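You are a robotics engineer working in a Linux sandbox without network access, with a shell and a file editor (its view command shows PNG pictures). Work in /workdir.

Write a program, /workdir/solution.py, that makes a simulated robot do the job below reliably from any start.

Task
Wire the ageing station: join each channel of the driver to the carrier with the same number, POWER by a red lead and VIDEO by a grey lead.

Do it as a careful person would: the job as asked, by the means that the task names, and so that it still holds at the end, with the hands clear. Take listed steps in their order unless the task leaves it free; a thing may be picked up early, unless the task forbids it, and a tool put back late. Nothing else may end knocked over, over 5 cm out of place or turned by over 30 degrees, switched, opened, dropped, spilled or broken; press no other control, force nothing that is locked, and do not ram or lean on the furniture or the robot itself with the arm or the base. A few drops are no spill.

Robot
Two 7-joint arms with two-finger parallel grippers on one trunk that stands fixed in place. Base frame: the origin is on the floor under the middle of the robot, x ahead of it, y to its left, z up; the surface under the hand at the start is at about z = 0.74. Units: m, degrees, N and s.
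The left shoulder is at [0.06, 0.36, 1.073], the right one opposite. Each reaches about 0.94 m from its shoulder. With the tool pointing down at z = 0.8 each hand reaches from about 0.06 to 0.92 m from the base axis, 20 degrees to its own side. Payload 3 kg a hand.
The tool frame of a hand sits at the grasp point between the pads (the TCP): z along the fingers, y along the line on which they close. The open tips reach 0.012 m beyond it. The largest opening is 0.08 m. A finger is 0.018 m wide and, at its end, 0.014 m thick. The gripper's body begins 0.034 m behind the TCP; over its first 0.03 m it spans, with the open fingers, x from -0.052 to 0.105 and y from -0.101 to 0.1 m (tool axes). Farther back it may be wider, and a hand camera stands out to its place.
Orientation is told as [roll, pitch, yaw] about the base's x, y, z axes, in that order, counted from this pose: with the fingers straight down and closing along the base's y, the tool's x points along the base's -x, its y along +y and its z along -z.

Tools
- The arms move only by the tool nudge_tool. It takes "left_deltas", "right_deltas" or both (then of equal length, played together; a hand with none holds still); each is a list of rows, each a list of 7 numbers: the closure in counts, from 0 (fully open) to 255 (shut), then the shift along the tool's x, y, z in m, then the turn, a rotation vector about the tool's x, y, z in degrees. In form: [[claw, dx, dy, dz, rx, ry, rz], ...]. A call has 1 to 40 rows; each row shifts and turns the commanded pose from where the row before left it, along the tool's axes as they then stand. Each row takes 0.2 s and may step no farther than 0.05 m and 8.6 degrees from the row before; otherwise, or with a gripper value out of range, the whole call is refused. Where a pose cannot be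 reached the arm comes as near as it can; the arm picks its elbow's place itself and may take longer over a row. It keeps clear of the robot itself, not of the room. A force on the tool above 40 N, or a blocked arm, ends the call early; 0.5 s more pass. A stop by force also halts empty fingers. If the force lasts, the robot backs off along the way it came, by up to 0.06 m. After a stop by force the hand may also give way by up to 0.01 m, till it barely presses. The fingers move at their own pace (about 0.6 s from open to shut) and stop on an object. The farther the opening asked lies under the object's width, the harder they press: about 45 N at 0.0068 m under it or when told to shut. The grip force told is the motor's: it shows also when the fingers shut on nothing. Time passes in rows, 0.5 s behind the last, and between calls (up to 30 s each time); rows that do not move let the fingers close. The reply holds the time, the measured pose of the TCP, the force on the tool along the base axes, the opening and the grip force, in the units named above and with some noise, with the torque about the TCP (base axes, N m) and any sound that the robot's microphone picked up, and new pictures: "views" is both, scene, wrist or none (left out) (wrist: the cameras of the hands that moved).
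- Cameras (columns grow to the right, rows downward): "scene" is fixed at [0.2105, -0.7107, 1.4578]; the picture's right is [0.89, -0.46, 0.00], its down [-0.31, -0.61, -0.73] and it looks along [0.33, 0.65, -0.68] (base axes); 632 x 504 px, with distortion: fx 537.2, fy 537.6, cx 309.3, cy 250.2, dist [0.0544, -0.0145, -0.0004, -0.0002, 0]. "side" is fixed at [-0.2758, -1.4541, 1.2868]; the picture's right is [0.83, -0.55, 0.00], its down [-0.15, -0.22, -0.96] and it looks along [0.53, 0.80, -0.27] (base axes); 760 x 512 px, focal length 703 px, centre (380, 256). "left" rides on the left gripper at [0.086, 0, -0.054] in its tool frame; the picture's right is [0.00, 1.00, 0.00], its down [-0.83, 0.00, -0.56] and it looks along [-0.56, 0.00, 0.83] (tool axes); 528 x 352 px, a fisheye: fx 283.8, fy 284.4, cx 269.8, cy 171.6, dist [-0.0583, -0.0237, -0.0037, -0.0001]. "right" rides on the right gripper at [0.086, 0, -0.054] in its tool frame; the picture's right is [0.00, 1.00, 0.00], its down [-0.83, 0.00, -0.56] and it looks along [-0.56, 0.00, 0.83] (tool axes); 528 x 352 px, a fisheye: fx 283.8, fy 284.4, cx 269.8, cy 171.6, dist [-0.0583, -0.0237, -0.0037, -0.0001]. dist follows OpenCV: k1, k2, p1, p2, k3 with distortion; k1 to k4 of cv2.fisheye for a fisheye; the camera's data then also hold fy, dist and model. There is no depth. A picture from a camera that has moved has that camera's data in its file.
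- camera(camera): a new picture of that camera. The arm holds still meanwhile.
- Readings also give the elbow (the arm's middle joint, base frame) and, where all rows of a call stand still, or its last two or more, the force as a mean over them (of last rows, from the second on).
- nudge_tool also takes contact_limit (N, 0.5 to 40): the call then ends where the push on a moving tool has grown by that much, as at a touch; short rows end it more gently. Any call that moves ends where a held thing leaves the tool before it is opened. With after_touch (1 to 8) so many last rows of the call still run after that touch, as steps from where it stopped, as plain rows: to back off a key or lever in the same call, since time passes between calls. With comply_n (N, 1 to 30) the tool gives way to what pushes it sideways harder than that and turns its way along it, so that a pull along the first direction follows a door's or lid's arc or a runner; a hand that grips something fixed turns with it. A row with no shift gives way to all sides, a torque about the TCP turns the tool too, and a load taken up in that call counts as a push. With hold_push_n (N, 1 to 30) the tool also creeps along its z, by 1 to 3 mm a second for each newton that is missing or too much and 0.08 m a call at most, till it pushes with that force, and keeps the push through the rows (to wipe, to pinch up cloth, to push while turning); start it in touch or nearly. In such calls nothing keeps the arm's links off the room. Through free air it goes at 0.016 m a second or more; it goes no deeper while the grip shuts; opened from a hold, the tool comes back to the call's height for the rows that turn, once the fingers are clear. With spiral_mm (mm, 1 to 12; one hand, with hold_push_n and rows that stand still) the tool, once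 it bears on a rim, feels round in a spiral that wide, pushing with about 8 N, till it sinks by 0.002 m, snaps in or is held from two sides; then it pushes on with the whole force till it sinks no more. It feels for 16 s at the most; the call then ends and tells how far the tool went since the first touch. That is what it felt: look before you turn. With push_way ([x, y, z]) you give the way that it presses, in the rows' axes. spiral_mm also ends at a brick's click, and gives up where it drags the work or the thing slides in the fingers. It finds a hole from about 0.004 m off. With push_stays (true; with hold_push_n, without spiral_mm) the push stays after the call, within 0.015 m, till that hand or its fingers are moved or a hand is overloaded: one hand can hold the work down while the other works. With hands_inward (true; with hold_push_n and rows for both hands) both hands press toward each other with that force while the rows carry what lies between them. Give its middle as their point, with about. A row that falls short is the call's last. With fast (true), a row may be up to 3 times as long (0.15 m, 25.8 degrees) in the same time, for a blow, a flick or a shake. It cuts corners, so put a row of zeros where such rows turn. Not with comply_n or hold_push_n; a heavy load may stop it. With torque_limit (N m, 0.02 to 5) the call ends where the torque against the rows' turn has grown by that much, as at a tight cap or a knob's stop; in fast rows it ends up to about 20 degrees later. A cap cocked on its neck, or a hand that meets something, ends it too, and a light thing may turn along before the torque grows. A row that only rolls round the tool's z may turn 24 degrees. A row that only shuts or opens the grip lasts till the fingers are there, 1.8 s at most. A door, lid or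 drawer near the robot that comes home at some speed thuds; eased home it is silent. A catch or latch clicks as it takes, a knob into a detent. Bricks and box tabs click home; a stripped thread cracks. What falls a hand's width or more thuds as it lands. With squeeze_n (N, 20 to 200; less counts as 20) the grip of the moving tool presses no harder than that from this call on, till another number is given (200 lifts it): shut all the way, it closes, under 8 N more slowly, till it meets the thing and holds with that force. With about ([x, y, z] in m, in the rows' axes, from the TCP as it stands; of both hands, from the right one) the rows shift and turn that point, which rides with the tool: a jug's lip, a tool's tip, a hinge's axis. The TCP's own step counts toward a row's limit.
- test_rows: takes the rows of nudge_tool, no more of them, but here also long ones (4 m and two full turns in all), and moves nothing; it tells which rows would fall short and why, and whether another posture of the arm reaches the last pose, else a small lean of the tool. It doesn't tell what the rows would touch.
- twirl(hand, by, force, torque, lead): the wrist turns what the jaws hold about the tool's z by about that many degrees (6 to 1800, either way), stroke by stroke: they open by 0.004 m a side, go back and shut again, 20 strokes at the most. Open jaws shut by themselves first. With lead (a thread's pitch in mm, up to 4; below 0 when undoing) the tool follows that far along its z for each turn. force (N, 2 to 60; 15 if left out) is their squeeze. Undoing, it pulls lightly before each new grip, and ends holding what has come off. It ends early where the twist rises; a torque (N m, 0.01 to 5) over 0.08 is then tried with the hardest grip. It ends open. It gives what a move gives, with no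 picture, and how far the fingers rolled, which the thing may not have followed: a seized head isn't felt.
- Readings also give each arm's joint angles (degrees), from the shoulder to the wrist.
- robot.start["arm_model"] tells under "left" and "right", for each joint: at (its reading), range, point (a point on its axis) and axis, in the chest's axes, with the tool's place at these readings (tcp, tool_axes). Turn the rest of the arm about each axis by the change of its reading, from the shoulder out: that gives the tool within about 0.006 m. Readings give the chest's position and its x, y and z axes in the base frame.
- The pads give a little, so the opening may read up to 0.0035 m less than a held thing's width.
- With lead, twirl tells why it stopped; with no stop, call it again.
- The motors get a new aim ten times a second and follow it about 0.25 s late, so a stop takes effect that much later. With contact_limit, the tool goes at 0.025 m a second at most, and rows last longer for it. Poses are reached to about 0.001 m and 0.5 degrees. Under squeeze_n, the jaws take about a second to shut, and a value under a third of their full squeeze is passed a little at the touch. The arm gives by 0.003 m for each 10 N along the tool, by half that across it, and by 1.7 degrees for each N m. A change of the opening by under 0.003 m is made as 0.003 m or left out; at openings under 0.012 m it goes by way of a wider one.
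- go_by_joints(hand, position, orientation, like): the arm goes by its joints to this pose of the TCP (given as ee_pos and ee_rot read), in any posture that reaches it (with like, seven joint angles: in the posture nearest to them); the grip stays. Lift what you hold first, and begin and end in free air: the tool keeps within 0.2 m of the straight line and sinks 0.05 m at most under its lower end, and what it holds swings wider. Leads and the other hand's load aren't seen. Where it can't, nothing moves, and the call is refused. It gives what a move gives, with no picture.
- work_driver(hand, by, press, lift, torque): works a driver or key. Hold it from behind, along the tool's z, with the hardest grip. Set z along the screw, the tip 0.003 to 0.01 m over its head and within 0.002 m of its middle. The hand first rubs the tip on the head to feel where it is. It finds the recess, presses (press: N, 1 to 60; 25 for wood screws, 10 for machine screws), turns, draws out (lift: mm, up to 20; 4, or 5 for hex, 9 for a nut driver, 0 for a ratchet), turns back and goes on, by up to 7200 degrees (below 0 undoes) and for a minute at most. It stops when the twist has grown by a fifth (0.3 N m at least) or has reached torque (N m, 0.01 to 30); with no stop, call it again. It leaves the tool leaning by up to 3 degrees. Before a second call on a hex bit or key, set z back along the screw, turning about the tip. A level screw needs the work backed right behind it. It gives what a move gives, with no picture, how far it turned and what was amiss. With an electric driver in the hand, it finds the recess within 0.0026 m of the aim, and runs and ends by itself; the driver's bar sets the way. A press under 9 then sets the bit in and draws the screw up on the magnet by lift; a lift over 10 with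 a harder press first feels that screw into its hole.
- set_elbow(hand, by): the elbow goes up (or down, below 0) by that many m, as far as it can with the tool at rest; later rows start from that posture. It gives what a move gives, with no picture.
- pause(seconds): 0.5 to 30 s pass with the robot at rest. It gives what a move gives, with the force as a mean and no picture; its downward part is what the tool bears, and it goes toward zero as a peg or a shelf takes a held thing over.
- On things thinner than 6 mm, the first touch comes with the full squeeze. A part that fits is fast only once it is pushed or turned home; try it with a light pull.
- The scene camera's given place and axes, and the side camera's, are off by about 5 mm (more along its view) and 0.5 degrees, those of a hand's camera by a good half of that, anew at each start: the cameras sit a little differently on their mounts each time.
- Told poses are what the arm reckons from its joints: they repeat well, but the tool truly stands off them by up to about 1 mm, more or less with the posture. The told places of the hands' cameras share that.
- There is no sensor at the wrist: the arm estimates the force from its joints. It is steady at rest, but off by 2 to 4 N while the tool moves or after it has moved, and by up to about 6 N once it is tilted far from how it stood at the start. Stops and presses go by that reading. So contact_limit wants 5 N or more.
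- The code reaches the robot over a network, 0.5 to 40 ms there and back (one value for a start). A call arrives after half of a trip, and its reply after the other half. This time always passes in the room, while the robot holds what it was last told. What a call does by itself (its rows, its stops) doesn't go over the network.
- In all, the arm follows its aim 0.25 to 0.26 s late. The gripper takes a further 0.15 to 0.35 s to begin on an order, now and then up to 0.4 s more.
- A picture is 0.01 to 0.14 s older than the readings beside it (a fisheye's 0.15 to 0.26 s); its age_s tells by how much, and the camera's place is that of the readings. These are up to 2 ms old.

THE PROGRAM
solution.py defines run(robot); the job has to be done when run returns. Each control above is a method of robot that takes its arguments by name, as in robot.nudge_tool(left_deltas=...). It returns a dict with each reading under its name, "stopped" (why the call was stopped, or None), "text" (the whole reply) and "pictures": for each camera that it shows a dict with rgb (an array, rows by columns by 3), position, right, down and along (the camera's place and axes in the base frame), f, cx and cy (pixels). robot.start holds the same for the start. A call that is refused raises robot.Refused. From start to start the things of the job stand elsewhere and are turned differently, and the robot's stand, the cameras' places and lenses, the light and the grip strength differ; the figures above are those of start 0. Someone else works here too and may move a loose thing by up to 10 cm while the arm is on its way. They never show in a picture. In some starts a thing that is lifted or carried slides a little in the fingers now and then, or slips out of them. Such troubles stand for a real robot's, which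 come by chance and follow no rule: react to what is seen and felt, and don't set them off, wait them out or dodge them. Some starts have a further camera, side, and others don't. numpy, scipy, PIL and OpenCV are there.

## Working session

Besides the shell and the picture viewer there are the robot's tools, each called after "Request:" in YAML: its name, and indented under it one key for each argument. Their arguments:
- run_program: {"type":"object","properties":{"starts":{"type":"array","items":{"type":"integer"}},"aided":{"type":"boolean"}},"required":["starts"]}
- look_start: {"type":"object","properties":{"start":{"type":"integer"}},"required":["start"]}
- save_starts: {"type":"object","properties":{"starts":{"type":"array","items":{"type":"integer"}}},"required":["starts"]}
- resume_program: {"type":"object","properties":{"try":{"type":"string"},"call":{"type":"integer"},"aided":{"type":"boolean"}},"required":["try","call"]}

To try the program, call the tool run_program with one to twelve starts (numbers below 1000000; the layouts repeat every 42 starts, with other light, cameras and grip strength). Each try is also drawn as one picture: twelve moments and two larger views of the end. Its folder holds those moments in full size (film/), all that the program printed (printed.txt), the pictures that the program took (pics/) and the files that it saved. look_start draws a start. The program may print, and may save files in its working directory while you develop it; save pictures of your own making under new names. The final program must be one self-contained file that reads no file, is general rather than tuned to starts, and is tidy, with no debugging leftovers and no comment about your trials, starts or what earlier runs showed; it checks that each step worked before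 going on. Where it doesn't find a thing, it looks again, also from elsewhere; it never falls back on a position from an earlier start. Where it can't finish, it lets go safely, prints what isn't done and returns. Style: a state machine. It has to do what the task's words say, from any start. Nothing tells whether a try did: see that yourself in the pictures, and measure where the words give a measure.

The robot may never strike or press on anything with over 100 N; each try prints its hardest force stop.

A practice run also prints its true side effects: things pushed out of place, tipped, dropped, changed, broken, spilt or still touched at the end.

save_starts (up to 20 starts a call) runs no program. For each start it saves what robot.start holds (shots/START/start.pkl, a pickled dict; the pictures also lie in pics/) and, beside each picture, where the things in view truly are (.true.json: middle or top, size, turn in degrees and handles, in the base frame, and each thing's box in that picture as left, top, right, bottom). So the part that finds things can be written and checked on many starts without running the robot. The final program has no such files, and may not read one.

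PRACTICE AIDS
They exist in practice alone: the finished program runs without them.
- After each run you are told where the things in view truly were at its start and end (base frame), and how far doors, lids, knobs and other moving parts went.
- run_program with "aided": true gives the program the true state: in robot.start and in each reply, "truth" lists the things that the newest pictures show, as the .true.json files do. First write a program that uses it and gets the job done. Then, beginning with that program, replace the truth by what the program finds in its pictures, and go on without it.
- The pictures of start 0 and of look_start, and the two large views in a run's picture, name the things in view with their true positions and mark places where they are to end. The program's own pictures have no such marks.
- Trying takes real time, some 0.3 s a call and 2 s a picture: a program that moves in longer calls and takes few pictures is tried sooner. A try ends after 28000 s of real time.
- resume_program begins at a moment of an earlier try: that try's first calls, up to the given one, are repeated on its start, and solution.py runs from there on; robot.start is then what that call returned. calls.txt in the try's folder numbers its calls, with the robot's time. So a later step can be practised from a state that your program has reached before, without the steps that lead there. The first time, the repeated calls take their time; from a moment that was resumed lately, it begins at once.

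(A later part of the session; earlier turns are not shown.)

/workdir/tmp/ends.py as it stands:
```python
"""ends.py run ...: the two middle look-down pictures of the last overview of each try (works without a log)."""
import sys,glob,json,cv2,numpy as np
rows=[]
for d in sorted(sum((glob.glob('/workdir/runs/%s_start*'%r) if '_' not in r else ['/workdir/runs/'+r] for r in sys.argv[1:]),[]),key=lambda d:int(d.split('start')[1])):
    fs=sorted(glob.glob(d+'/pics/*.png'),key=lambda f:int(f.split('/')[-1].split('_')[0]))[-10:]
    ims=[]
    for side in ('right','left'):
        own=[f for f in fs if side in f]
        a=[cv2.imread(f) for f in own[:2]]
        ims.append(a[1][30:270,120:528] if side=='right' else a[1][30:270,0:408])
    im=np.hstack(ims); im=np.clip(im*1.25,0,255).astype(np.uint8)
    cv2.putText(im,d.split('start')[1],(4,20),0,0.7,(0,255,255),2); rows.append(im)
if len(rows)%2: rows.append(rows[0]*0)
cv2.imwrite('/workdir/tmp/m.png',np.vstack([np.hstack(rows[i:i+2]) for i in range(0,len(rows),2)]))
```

View /workdir/tmp/m.png

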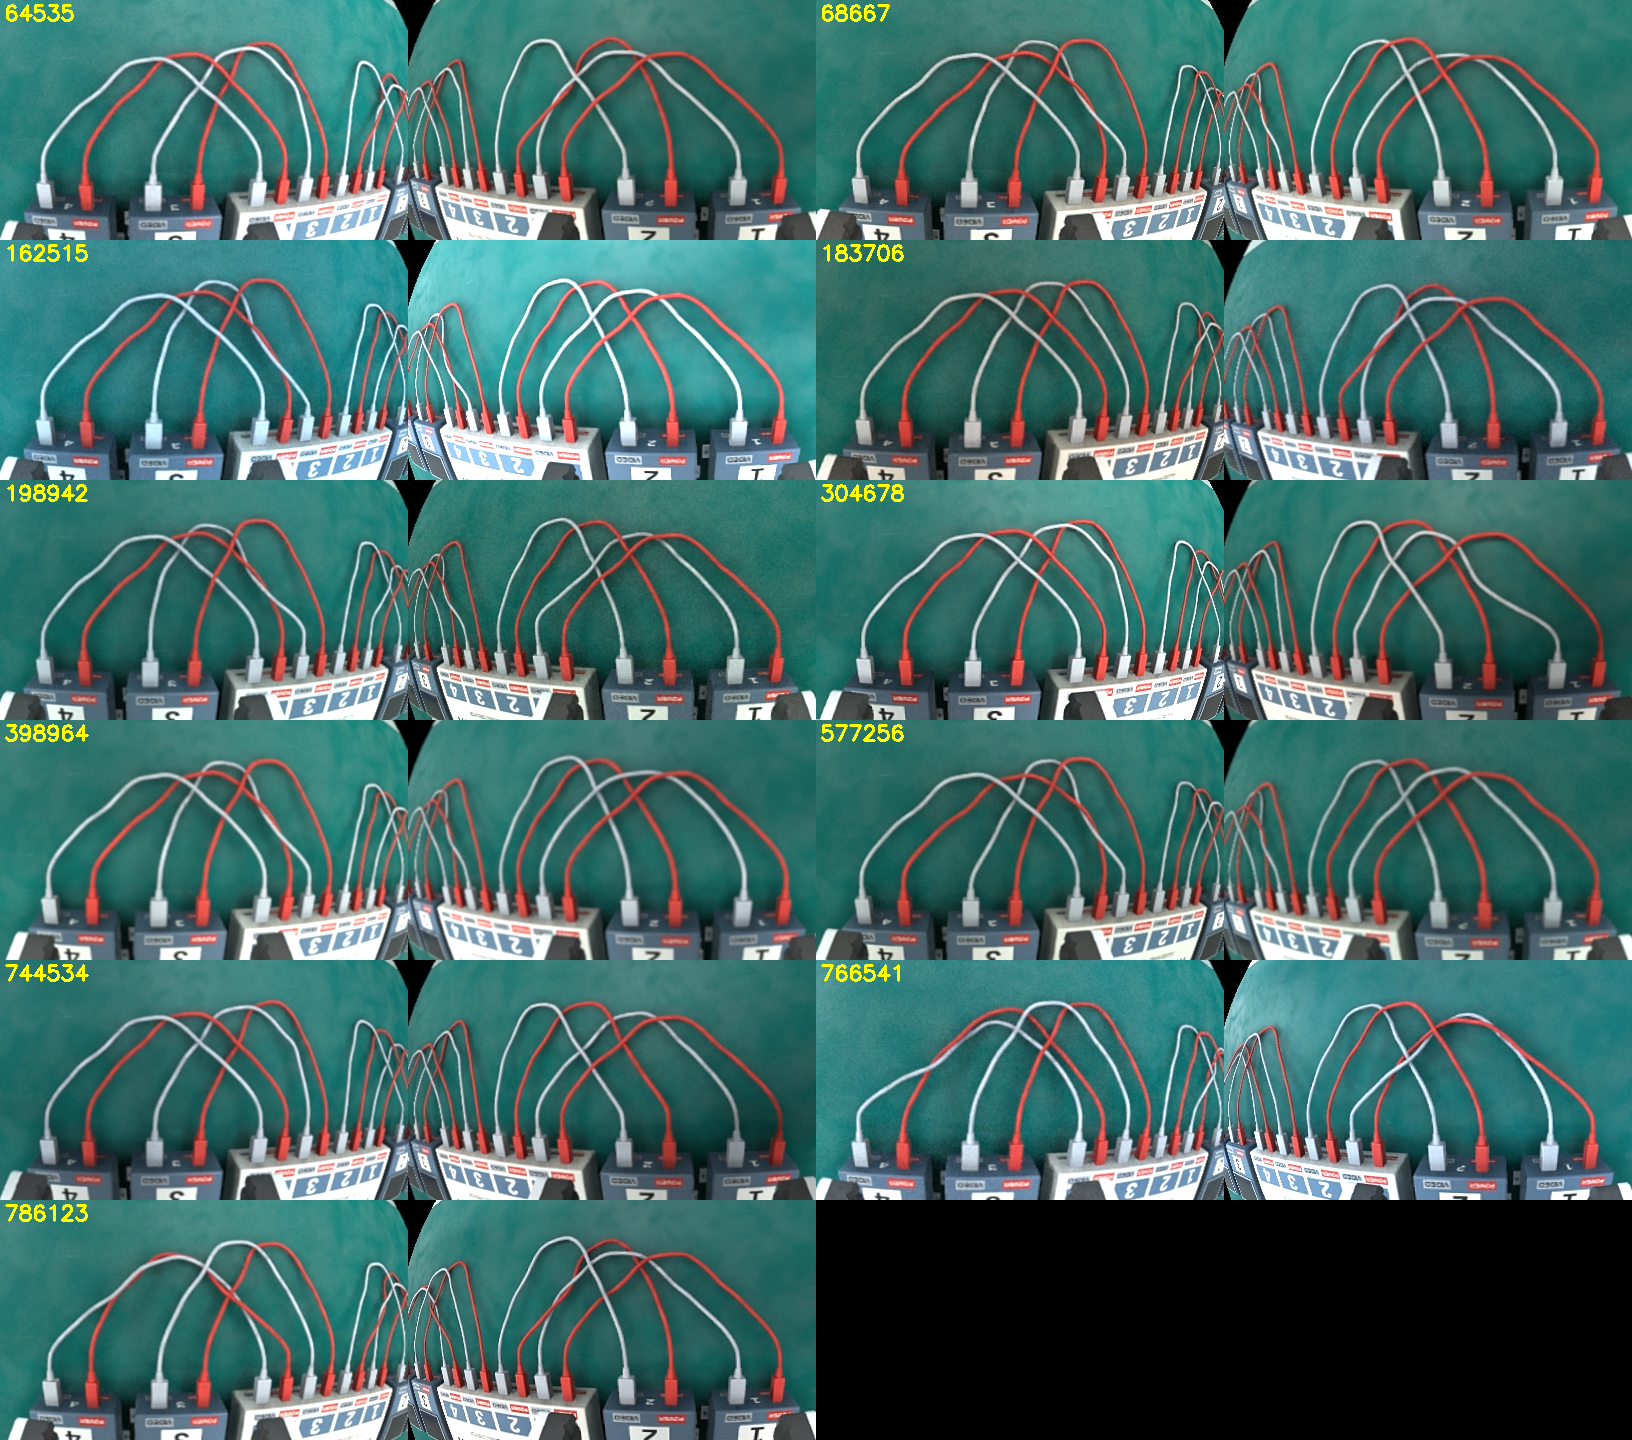

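Request:
run_program:
  starts: [424974,771487,939028,249170,142228,800849,786571,879697,258992,512940]

```text
start 424974: the program ran to its end; ended at 1425 s after 867 calls; force stops 0; side effects: none; picture: runs/036_start424974/film.png
truly, at the start (base frame, m): red lead middle [0.63, 0.248, 0.743]; red plug middle [0.717, 0.309, 0.746], turned -68.0 degrees; red plug middle [0.734, 0.266, 0.746], turned -68.0 degrees; red lead middle [0.462, 0.023, 0.743]; red plug middle [0.565, 0.048, 0.746], turned -89.0 degrees; red plug middle [0.566, 0.002, 0.746], turned -89.0 degrees; red lead middle [0.477, -0.164, 0.743]; red plug middle [0.583, -0.156, 0.746], turned -99.0 degrees; red plug middle [0.576, -0.202, 0.746], turned -99.0 degrees; red lead middle [0.471, -0.386, 0.743]; red plug middle [0.571, -0.352, 0.746], turned -84.0 degrees; red plug middle [0.576, -0.398, 0.746], turned -84.0 degrees; grey lead middle [0.471, 0.091, 0.743]; grey plug middle [0.563, 0.147, 0.746], turned -71.0 degrees; grey plug middle [0.578, 0.104, 0.746], turned -71.0 degrees; grey lead middle [0.547, -0.035, 0.743]
truly, at the end (base frame, m): red lead middle [0.604, 0.09, 0.767]; red plug middle [0.679, 0.204, 0.776], turned 90.0 degrees; red plug middle [0.679, -0.015, 0.776], turned 89.0 degrees; red lead middle [0.585, 0.0, 0.761]; red plug middle [0.679, 0.094, 0.776], turned -89.0 degrees; red plug middle [0.678, -0.075, 0.775], turned -89.0 degrees; red lead middle [0.584, -0.208, 0.759]; red plug middle [0.678, -0.135, 0.776], turned -91.0 degrees; red plug middle [0.679, -0.29, 0.776], turned -90.0 degrees; red lead middle [0.59, -0.297, 0.762]; red plug middle [0.678, -0.195, 0.776], turned -91.0 degrees; red plug middle [0.679, -0.4, 0.776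], turned -90.0 degrees; grey lead middle [0.593, 0.07, 0.766]; grey plug middle [0.68, 0.16, 0.776], turned -90.0 degrees; grey plug middle [0.68, -0.045, 0.776], turned -90.0 degrees; grey lead middle [0.584, -0.023, 0.76]
16 of 16 plugs are home.

start 771487: the program ran to its end; ended at 1076 s after 698 calls; force stops 0; side effects: none; picture: runs/036_start771487/film.png
truly, at the start (base frame, m): red lead middle [0.573, 0.189, 0.743]; red plug middle [0.675, 0.218, 0.746], turned -87.0 degrees; red plug middle [0.677, 0.172, 0.746], turned -87.0 degrees; red lead middle [0.558, 0.001, 0.743]; red plug middle [0.664, 0.014, 0.746], turned -96.0 degrees; red plug middle [0.659, -0.031, 0.746], turned -96.0 degrees; red lead middle [0.516, -0.226, 0.744]; red plug middle [0.612, -0.18, 0.746], turned -79.0 degrees; red plug middle [0.623, -0.227, 0.746], turned -76.0 degrees; red lead middle [0.593, -0.364, 0.743]; red plug middle [0.696, -0.387, 0.746], turned -115.0 degrees; red plug middle [0.677, -0.429, 0.746], turned -115.0 degrees; grey lead middle [0.555, 0.072, 0.743]; grey plug middle [0.657, 0.109, 0.746], turned -82.0 degrees; grey plug middle [0.663, 0.063, 0.746], turned -82.0 degrees; grey lead middle [0.594, -0.089, 0.743]
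truly, at the end (base frame, m): red lead middle [0.643, 0.044, 0.764]; red plug middle [0.729, 0.154, 0.776], turned -90.0 degrees; red plug middle [0.729, -0.065, 0.776], turned -90.0 degrees; red lead middle [0.635, -0.042, 0.759]; red plug middle [0.729, 0.044, 0.776], turned -90.0 degrees; red plug middle [0.728, -0.126, 0.776], turned -88.0 degrees; red lead middle [0.633, -0.263, 0.76]; red plug middle [0.729, -0.185, 0.776], turned -90.0 degrees; red plug middle [0.729, -0.34, 0.776], turned -90.0 degrees; red lead middle [0.643, -0.354, 0.76]; red plug middle [0.729, -0.245, 0.776], turned -89.0 degrees; red plug middle [0.729, -0.45, 0.776], turned -90.0 degrees; grey lead middle [0.64, 0.007, 0.762]; grey plug middle [0.73, 0.11, 0.776], turned -90.0 degrees; grey plug middle [0.73, -0.095, 0.776], turned -90.0 degrees; grey lead middle [0.633, -0.077, 0.76]
16 of 16 plugs are home.

start 939028: the program ran to its end; ended at 1148 s after 737 calls; force stops 0; side effects: none; picture: runs/036_start939028/film.png
truly, at the start (base frame, m): red lead middle [0.532, 0.18, 0.743]; red plug middle [0.635, 0.207, 0.746], turned -87.0 degrees; red plug middle [0.637, 0.161, 0.746], turned -87.0 degrees; red lead middle [0.59, 0.032, 0.743]; red plug middle [0.696, 0.045, 0.746], turned -96.0 degrees; red plug middle [0.691, -0.001, 0.746], turned -96.0 degrees; red lead middle [0.627, -0.203, 0.743]; red plug middle [0.725, -0.162, 0.746], turned -80.0 degrees; red plug middle [0.734, -0.208, 0.746], turned -80.0 degrees; red lead middle [0.574, -0.372, 0.743]; red plug middle [0.678, -0.349, 0.746], turned -90.0 degrees; red plug middle [0.678, -0.395, 0.746], turned -90.0 degrees; grey lead middle [0.633, 0.142, 0.743]; grey plug middle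 [0.737, 0.176, 0.746], turned -105.0 degrees; grey plug middle [0.726, 0.132, 0.746], turned -105.0 degrees; grey lead middle [0.58, -0.148, 0.743]
truly, at the end (base frame, m): red lead middle [0.693, 0.094, 0.766]; red plug middle [0.779, 0.204, 0.777], turned -90.0 degrees; red plug middle [0.779, -0.015, 0.776], turned -91.0 degrees; red lead middle [0.684, 0.009, 0.759]; red plug middle [0.779, 0.094, 0.776], turned -89.0 degrees; red plug middle [0.778, -0.074, 0.776], turned -93.0 degrees; red lead middle [0.683, -0.211, 0.76]; red plug middle [0.779, -0.135, 0.776], turned -91.0 degrees; red plug middle [0.779, -0.29, 0.776], turned -90.0 degrees; red lead middle [0.69, -0.297, 0.762]; red plug middle [0.779, -0.195, 0.776], turned -91.0 degrees; red plug middle [0.779, -0.4, 0.776], turned -90.0 degrees; grey lead middle [0.696, 0.048, 0.762]; grey plug middle [0.78, 0.16, 0.776], turned -90.0 degrees; grey plug middle [0.78, -0.046, 0.776], turned -89.0 degrees; grey lead middle [0.683, -0.027, 0.76]
16 of 16 plugs are home.

start 249170: the program ran to its end; ended at 1045 s after 683 calls; force stops 0; side effects: none; picture: runs/036_start249170/film.png
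truly, at the start (base frame, m): red lead middle [0.523, 0.235, 0.745]; red plug middle [0.61, 0.297, 0.746], turned -66.0 degrees; red plug middle [0.626, 0.255, 0.746], turned -68.0 degrees; red lead middle [0.55, 0.034, 0.743]; red plug middle [0.639, 0.091, 0.746], turned -71.0 degrees; red plug middle [0.655, 0.048, 0.746], turned -71.0 degrees; red lead middle [0.551, -0.171, 0.744]; red plug middle [0.637, -0.108, 0.746], turned -66.0 degrees; red plug middle [0.655, -0.15, 0.746], turned -67.0 degrees; red lead middle [0.528, -0.319, 0.743]; red plug middle [0.633, -0.306, 0.746], turned -96.0 degrees; red plug middle [0.629, -0.352, 0.746], turned -96.0 degrees; grey lead middle [0.518, 0.214, 0.745]; grey plug middle [0.623, 0.204, 0.746], turned -112.0 degrees; grey plug middle [0.614, 0.158, 0.746], turned -107.0 degrees; grey lead middle [0.538, -0.017, 0.744]
truly, at the end (base frame, m): red lead middle [0.643, 0.144, 0.765]; red plug middle [0.729, 0.254, 0.776], turned -90.0 degrees; red plug middle [0.729, 0.035, 0.776], turned -91.0 degrees; red lead middle [0.635, 0.058, 0.759]; red plug middle [0.729, 0.144, 0.776], turned -90.0 degrees; red plug middle [0.728, -0.026, 0.776], turned -88.0 degrees; red lead middle [0.633, -0.163, 0.76]; red plug middle [0.729, -0.085, 0.776], turned -90.0 degrees; red plug middle [0.729, -0.24, 0.776], turned -91.0 degrees; red lead middle [0.64, -0.247, 0.762]; red plug middle [0.729, -0.145, 0.776], turned -91.0 degrees; red plug middle [0.729, -0.35, 0.776], turned -90.0 degrees; grey lead middle [0.641, 0.107, 0.763]; grey plug middle [0.731, 0.21, 0.776], turned -90.0 degrees; grey plug middle [0.73, 0.005, 0.776], turned -89.0 degrees; grey lead middle [0.633, 0.021, 0.76]
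16 of 16 plugs are home.

start 142228: the program ran to its end; ended at 1156 s after 746 calls; force stops 0; side effects: none; picture: runs/036_start142228/film.png
truly, at the start (base frame, m): red lead middle [0.524, 0.319, 0.743]; red plug middle [0.622, 0.281, 0.746], turned -124.0 degrees; red plug middle [0.597, 0.243, 0.746], turned -124.0 degrees; red lead middle [0.526, -0.015, 0.743]; red plug middle [0.608, 0.052, 0.746], turned -64.0 degrees; red plug middle [0.629, 0.011, 0.746], turned -64.0 degrees; red lead middle [0.523, -0.159, 0.743]; red plug middle [0.629, -0.154, 0.746], turned -101.0 degrees; red plug middle [0.621, -0.199, 0.746], turned -100.0 degrees; red lead middle [0.445, -0.375, 0.744]; red plug middle [0.549, -0.351, 0.746], turned -87.0 degrees; red plug middle [0.549, -0.397, 0.746], turned -90.0 degrees; grey lead middle [0.536, 0.164, 0.743]; grey plug middle [0.643, 0.157, 0.746], turned -106.0 degrees; grey plug middle [0.631, 0.113, 0.746], turned -106.0 degrees; grey lead middle [0.497, -0.091, 0.743]
truly, at the end (base frame, m): red lead middle [0.593, 0.094, 0.763]; red plug middle [0.679, 0.204, 0.776], turned -90.0 degrees; red plug middle [0.679, -0.015, 0.776], turned -90.0 degrees; red lead middle [0.586, -0.202, 0.762]; red plug middle [0.679, -0.135, 0.776], turned -90.0 degrees; red plug middle [0.679, -0.29, 0.776], turned -90.0 degrees; red lead middle [0.586, -0.002, 0.761]; red plug middle [0.679, 0.094, 0.776], turned -90.0 degrees; red plug middle [0.679, -0.076, 0.776], turned -89.0 degrees; red lead middle [0.591, -0.303, 0.761]; red plug middle [0.678, -0.196, 0.776], turned -89.0 degrees; red plug middle [0.679, -0.4, 0.776], turned -90.0 degrees; grey lead middle [0.591, 0.057, 0.762]; grey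 plug middle [0.68, 0.16, 0.776], turned -90.0 degrees; grey plug middle [0.68, -0.045, 0.776], turned -90.0 degrees; grey lead middle [0.583, -0.028, 0.759]
16 of 16 plugs are home.

start 800849: the program ran to its end; ended at 1048 s after 683 calls; force stops 0; side effects: none; picture: runs/036_start800849/film.png
truly, at the start (base frame, m): red lead middle [0.524, 0.339, 0.743]; red plug middle [0.626, 0.312, 0.746], turned -118.0 degrees; red plug middle [0.605, 0.271, 0.746], turned -118.0 degrees; red lead middle [0.494, 0.033, 0.743]; red plug middle [0.591, 0.077, 0.746], turned -78.0 degrees; red plug middle [0.6, 0.032, 0.746], turned -78.0 degrees; red lead middle [0.542, -0.11, 0.743]; red plug middle [0.648, -0.104, 0.746], turned -100.0 degrees; red plug middle [0.64, -0.149, 0.746], turned -100.0 degrees; red lead middle [0.577, -0.326, 0.743]; red plug middle [0.674, -0.3, 0.746], turned -77.0 degrees; red plug middle [0.684, -0.345, 0.746], turned -77.0 degrees; grey lead middle [0.484, 0.205, 0.743]; grey plug middle [0.586, 0.17, 0.746], turned -121.0 degrees; grey plug middle [0.562, 0.13, 0.746], turned -121.0 degrees; grey lead middle [0.586, 0.009, 0.743]
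truly, at the end (base frame, m): red lead middle [0.643, 0.144, 0.764]; red plug middle [0.729, 0.254, 0.776], turned -90.0 degrees; red plug middle [0.729, 0.035, 0.776], turned -90.0 degrees; red lead middle [0.636, 0.058, 0.757]; red plug middle [0.729, 0.143, 0.776], turned -89.0 degrees; red plug middle [0.728, -0.026, 0.776], turned -87.0 degrees; red lead middle [0.636, -0.152, 0.759]; red plug middle [0.728, -0.084, 0.776], turned -92.0 degrees; red plug middle [0.729, -0.24, 0.776], turned -91.0 degrees; red lead middle [0.643, -0.249, 0.761]; red plug middle [0.728, -0.146, 0.776], turned -87.0 degrees; red plug middle [0.729, -0.35, 0.776], turned -90.0 degrees; grey lead middle [0.641, 0.107, 0.762]; grey plug middle [0.731, 0.21, 0.776], turned -90.0 degrees; grey plug middle [0.73, 0.005, 0.776], turned -90.0 degrees; grey lead middle [0.64, 0.007, 0.76]
16 of 16 plugs are home.

start 786571: the program ran to its end; ended at 1288 s after 794 calls; force stops 0; side effects: none; picture: runs/036_start786571/film.png
truly, at the start (base frame, m): red lead middle [0.602, 0.325, 0.743]; red plug middle [0.67, 0.406, 0.746], turned -53.0 degrees; red plug middle [0.698, 0.37, 0.746], turned -53.0 degrees; red lead middle [0.549, 0.199, 0.744]; red plug middle [0.647, 0.187, 0.746], turned -115.0 degrees; red plug middle [0.646, 0.145, 0.746], turned -107.0 degrees; red lead middle [0.549, -0.021, 0.743]; red plug middle [0.652, 0.004, 0.746], turned -89.0 degrees; red plug middle [0.653, -0.042, 0.746], turned -89.0 degrees; red lead middle [0.458, -0.184, 0.742]; red plug middle [0.563, -0.165, 0.746], turned -92.0 degrees; red plug middle [0.561, -0.211, 0.746], turned -92.0 degrees; grey lead middle [0.574, 0.248, 0.745]; grey plug middle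 [0.68, 0.278, 0.746], turned -83.0 degrees; grey plug middle [0.679, 0.232, 0.746], turned -86.0 degrees; grey lead middle [0.522, 0.089, 0.743]
truly, at the end (base frame, m): red lead middle [0.643, 0.243, 0.768]; red plug middle [0.729, 0.354, 0.776], turned -90.0 degrees; red plug middle [0.729, 0.135, 0.776], turned -91.0 degrees; red lead middle [0.66, -0.02, 0.769]; red plug middle [0.729, 0.016, 0.776], turned -92.0 degrees; red plug middle [0.729, -0.14, 0.776], turned -91.0 degrees; red lead middle [0.635, 0.156, 0.759]; red plug middle [0.729, 0.244, 0.776], turned -89.0 degrees; red plug middle [0.729, 0.075, 0.776], turned -90.0 degrees; red lead middle [0.64, -0.147, 0.762]; red plug middle [0.729, -0.046, 0.776], turned -89.0 degrees; red plug middle [0.729, -0.25, 0.776], turned -91.0 degrees; grey lead middle [0.67, 0.171, 0.773]; grey plug middle [0.73, 0.309, 0.776], turned -89.0 degrees; grey plug middle [0.73, 0.104, 0.776], turned -88.0 degrees; grey lead middle [0.633, 0.126, 0.758]
16 of 16 plugs are home.

start 879697: the program ran to its end; ended at 1090 s after 680 calls; force stops 0; side effects: none; picture: runs/036_start879697/film.png
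truly, at the start (base frame, m): red lead middle [0.648, 0.389, 0.743]; red plug middle [0.752, 0.37, 0.746], turned -113.0 degrees; red plug middle [0.734, 0.328, 0.746], turned -113.0 degrees; red lead middle [0.637, 0.153, 0.748]; red plug middle [0.741, 0.145, 0.746], turned -107.0 degrees; red plug middle [0.728, 0.101, 0.746], turned -107.0 degrees; red lead middle [0.587, -0.134, 0.743]; red plug middle [0.653, -0.05, 0.746], turned -51.0 degrees; red plug middle [0.681, -0.086, 0.746], turned -50.0 degrees; red lead middle [0.583, -0.276, 0.743]; red plug middle [0.684, -0.253, 0.746], turned -84.0 degrees; red plug middle [0.689, -0.299, 0.746], turned -84.0 degrees; grey lead middle [0.527, 0.156, 0.743]; grey plug middle [0.611, 0.224, 0.746], turned -63.0 degrees; grey plug middle [0.631, 0.183, 0.746], turned -63.0 degrees; grey lead middle [0.601, 0.047, 0.743]
truly, at the end (base frame, m): red lead middle [0.693, 0.194, 0.764]; red plug middle [0.779, 0.304, 0.776], turned -90.0 degrees; red plug middle [0.779, 0.085, 0.776], turned -90.0 degrees; red lead middle [0.683, -0.105, 0.763]; red plug middle [0.779, -0.035, 0.776], turned -90.0 degrees; red plug middle [0.779, -0.19, 0.776], turned -90.0 degrees; red lead middle [0.686, 0.1, 0.759]; red plug middle [0.779, 0.194, 0.776], turned -89.0 degrees; red plug middle [0.779, 0.024, 0.776], turned -88.0 degrees; red lead middle [0.691, -0.194, 0.761]; red plug middle [0.779, -0.095, 0.776], turned -91.0 degrees; red plug middle [0.779, -0.3, 0.776], turned -90.0 degrees; grey lead middle [0.69, 0.157, 0.762]; grey plug middle [0.78, 0.26, 0.776], turned -90.0 degrees; grey plug middle [0.78, 0.055, 0.776], turned -90.0 degrees; grey lead middle [0.684, 0.081, 0.76]
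16 of 16 plugs are home.

start 258992: the program ran to its end; ended at 1114 s after 696 calls; force stops 0; side effects: none; picture: runs/036_start258992/film.png
truly, at the start (base frame, m): red lead middle [0.558, 0.183, 0.743]; red plug middle [0.664, 0.178, 0.746], turned -105.0 degrees; red plug middle [0.652, 0.133, 0.746], turned -105.0 degrees; red lead middle [0.504, -0.017, 0.743]; red plug middle [0.611, -0.011, 0.746], turned -100.0 degrees; red plug middle [0.602, -0.056, 0.746], turned -100.0 degrees; red lead middle [0.525, -0.203, 0.743]; red plug middle [0.63, -0.189, 0.746], turned -95.0 degrees; red plug middle [0.627, -0.235, 0.746], turned -95.0 degrees; red lead middle [0.574, -0.35, 0.748]; red plug middle [0.672, -0.383, 0.746], turned -119.0 degrees; red plug middle [0.65, -0.424, 0.746], turned -119.0 degrees; grey lead middle [0.5, 0.047, 0.743]; grey plug middle [0.604, 0.073, 0.746], turned -88.0 degrees; grey plug middle [0.606, 0.027, 0.746], turned -88.0 degrees; grey lead middle [0.586, -0.098, 0.743]
truly, at the end (base frame, m): red lead middle [0.643, 0.045, 0.764]; red plug middle [0.729, 0.154, 0.776], turned -90.0 degrees; red plug middle [0.729, -0.065, 0.776], turned -91.0 degrees; red lead middle [0.636, -0.04, 0.759]; red plug middle [0.729, 0.044, 0.776], turned -90.0 degrees; red plug middle [0.728, -0.126, 0.776], turned -88.0 degrees; red lead middle [0.634, -0.262, 0.758]; red plug middle [0.729, -0.185, 0.776], turned -91.0 degrees; red plug middle [0.729, -0.34, 0.776], turned -90.0 degrees; red lead middle [0.643, -0.356, 0.761]; red plug middle [0.729, -0.245, 0.776], turned -90.0 degrees; red plug middle [0.729, -0.45, 0.776], turned -90.0 degrees; grey lead middle [0.641, 0.007, 0.762]; grey plug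 middle [0.73, 0.11, 0.776], turned -90.0 degrees; grey plug middle [0.73, -0.095, 0.776], turned -89.0 degrees; grey lead middle [0.638, -0.288, 0.765]
16 of 16 plugs are home.

start 512940: the program ran to its end; ended at 1151 s after 725 calls; force stops 0; side effects: none; picture: runs/036_start512940/film.png
truly, at the start (base frame, m): red lead middle [0.567, 0.353, 0.743]; red plug middle [0.66, 0.404, 0.746], turned -74.0 degrees; red plug middle [0.673, 0.36, 0.746], turned -74.0 degrees; red lead middle [0.452, 0.058, 0.742]; red plug middle [0.556, 0.08, 0.747], turned -91.0 degrees; red plug middle [0.555, 0.034, 0.746], turned -91.0 degrees; red lead middle [0.588, -0.024, 0.743]; red plug middle [0.69, 0.008, 0.746], turned -84.0 degrees; red plug middle [0.692, -0.037, 0.746], turned -90.0 degrees; red lead middle [0.526, -0.23, 0.744]; red plug middle [0.618, -0.175, 0.746], turned -73.0 degrees; red plug middle [0.631, -0.223, 0.746], turned -71.0 degrees; grey lead middle [0.506, 0.281, 0.743]; grey plug middle [0.613, 0.277, 0.746], turned -104.0 degrees; grey plug middle [0.602, 0.233, 0.746], turned -104.0 degrees; grey lead middle [0.56, 0.08, 0.749]
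truly, at the end (base frame, m): red lead middle [0.642, 0.245, 0.768]; red plug middle [0.729, 0.354, 0.776], turned -90.0 degrees; red plug middle [0.729, 0.135, 0.776], turned -91.0 degrees; red lead middle [0.641, -0.149, 0.765]; red plug middle [0.728, -0.045, 0.776], turned -91.0 degrees; red plug middle [0.729, -0.25, 0.776], turned -90.0 degrees; red lead middle [0.634, 0.157, 0.761]; red plug middle [0.728, 0.244, 0.776], turned -89.0 degrees; red plug middle [0.728, 0.074, 0.776], turned -89.0 degrees; red lead middle [0.633, -0.067, 0.76]; red plug middle [0.729, 0.015, 0.776], turned -89.0 degrees; red plug middle [0.729, -0.14, 0.776], turned -90.0 degrees; grey lead middle [0.639, 0.208, 0.767]; grey plug middle [0.73, 0.31, 0.776], turned -89.0 degrees; grey plug middle [0.73, 0.105, 0.776], turned -91.0 degrees; grey lead middle [0.633, 0.117, 0.763]
16 of 16 plugs are home.
```

```bash
cd /workdir; cmp solution.py tmp/final_034.py && echo same; ls -d runs/03[4-9]* | sed 's/_start.*//' | sort | uniq -c; python3 tmp/ends.py 036
```

```text
same
     11 runs/034
     11 runs/035
     10 runs/036
```

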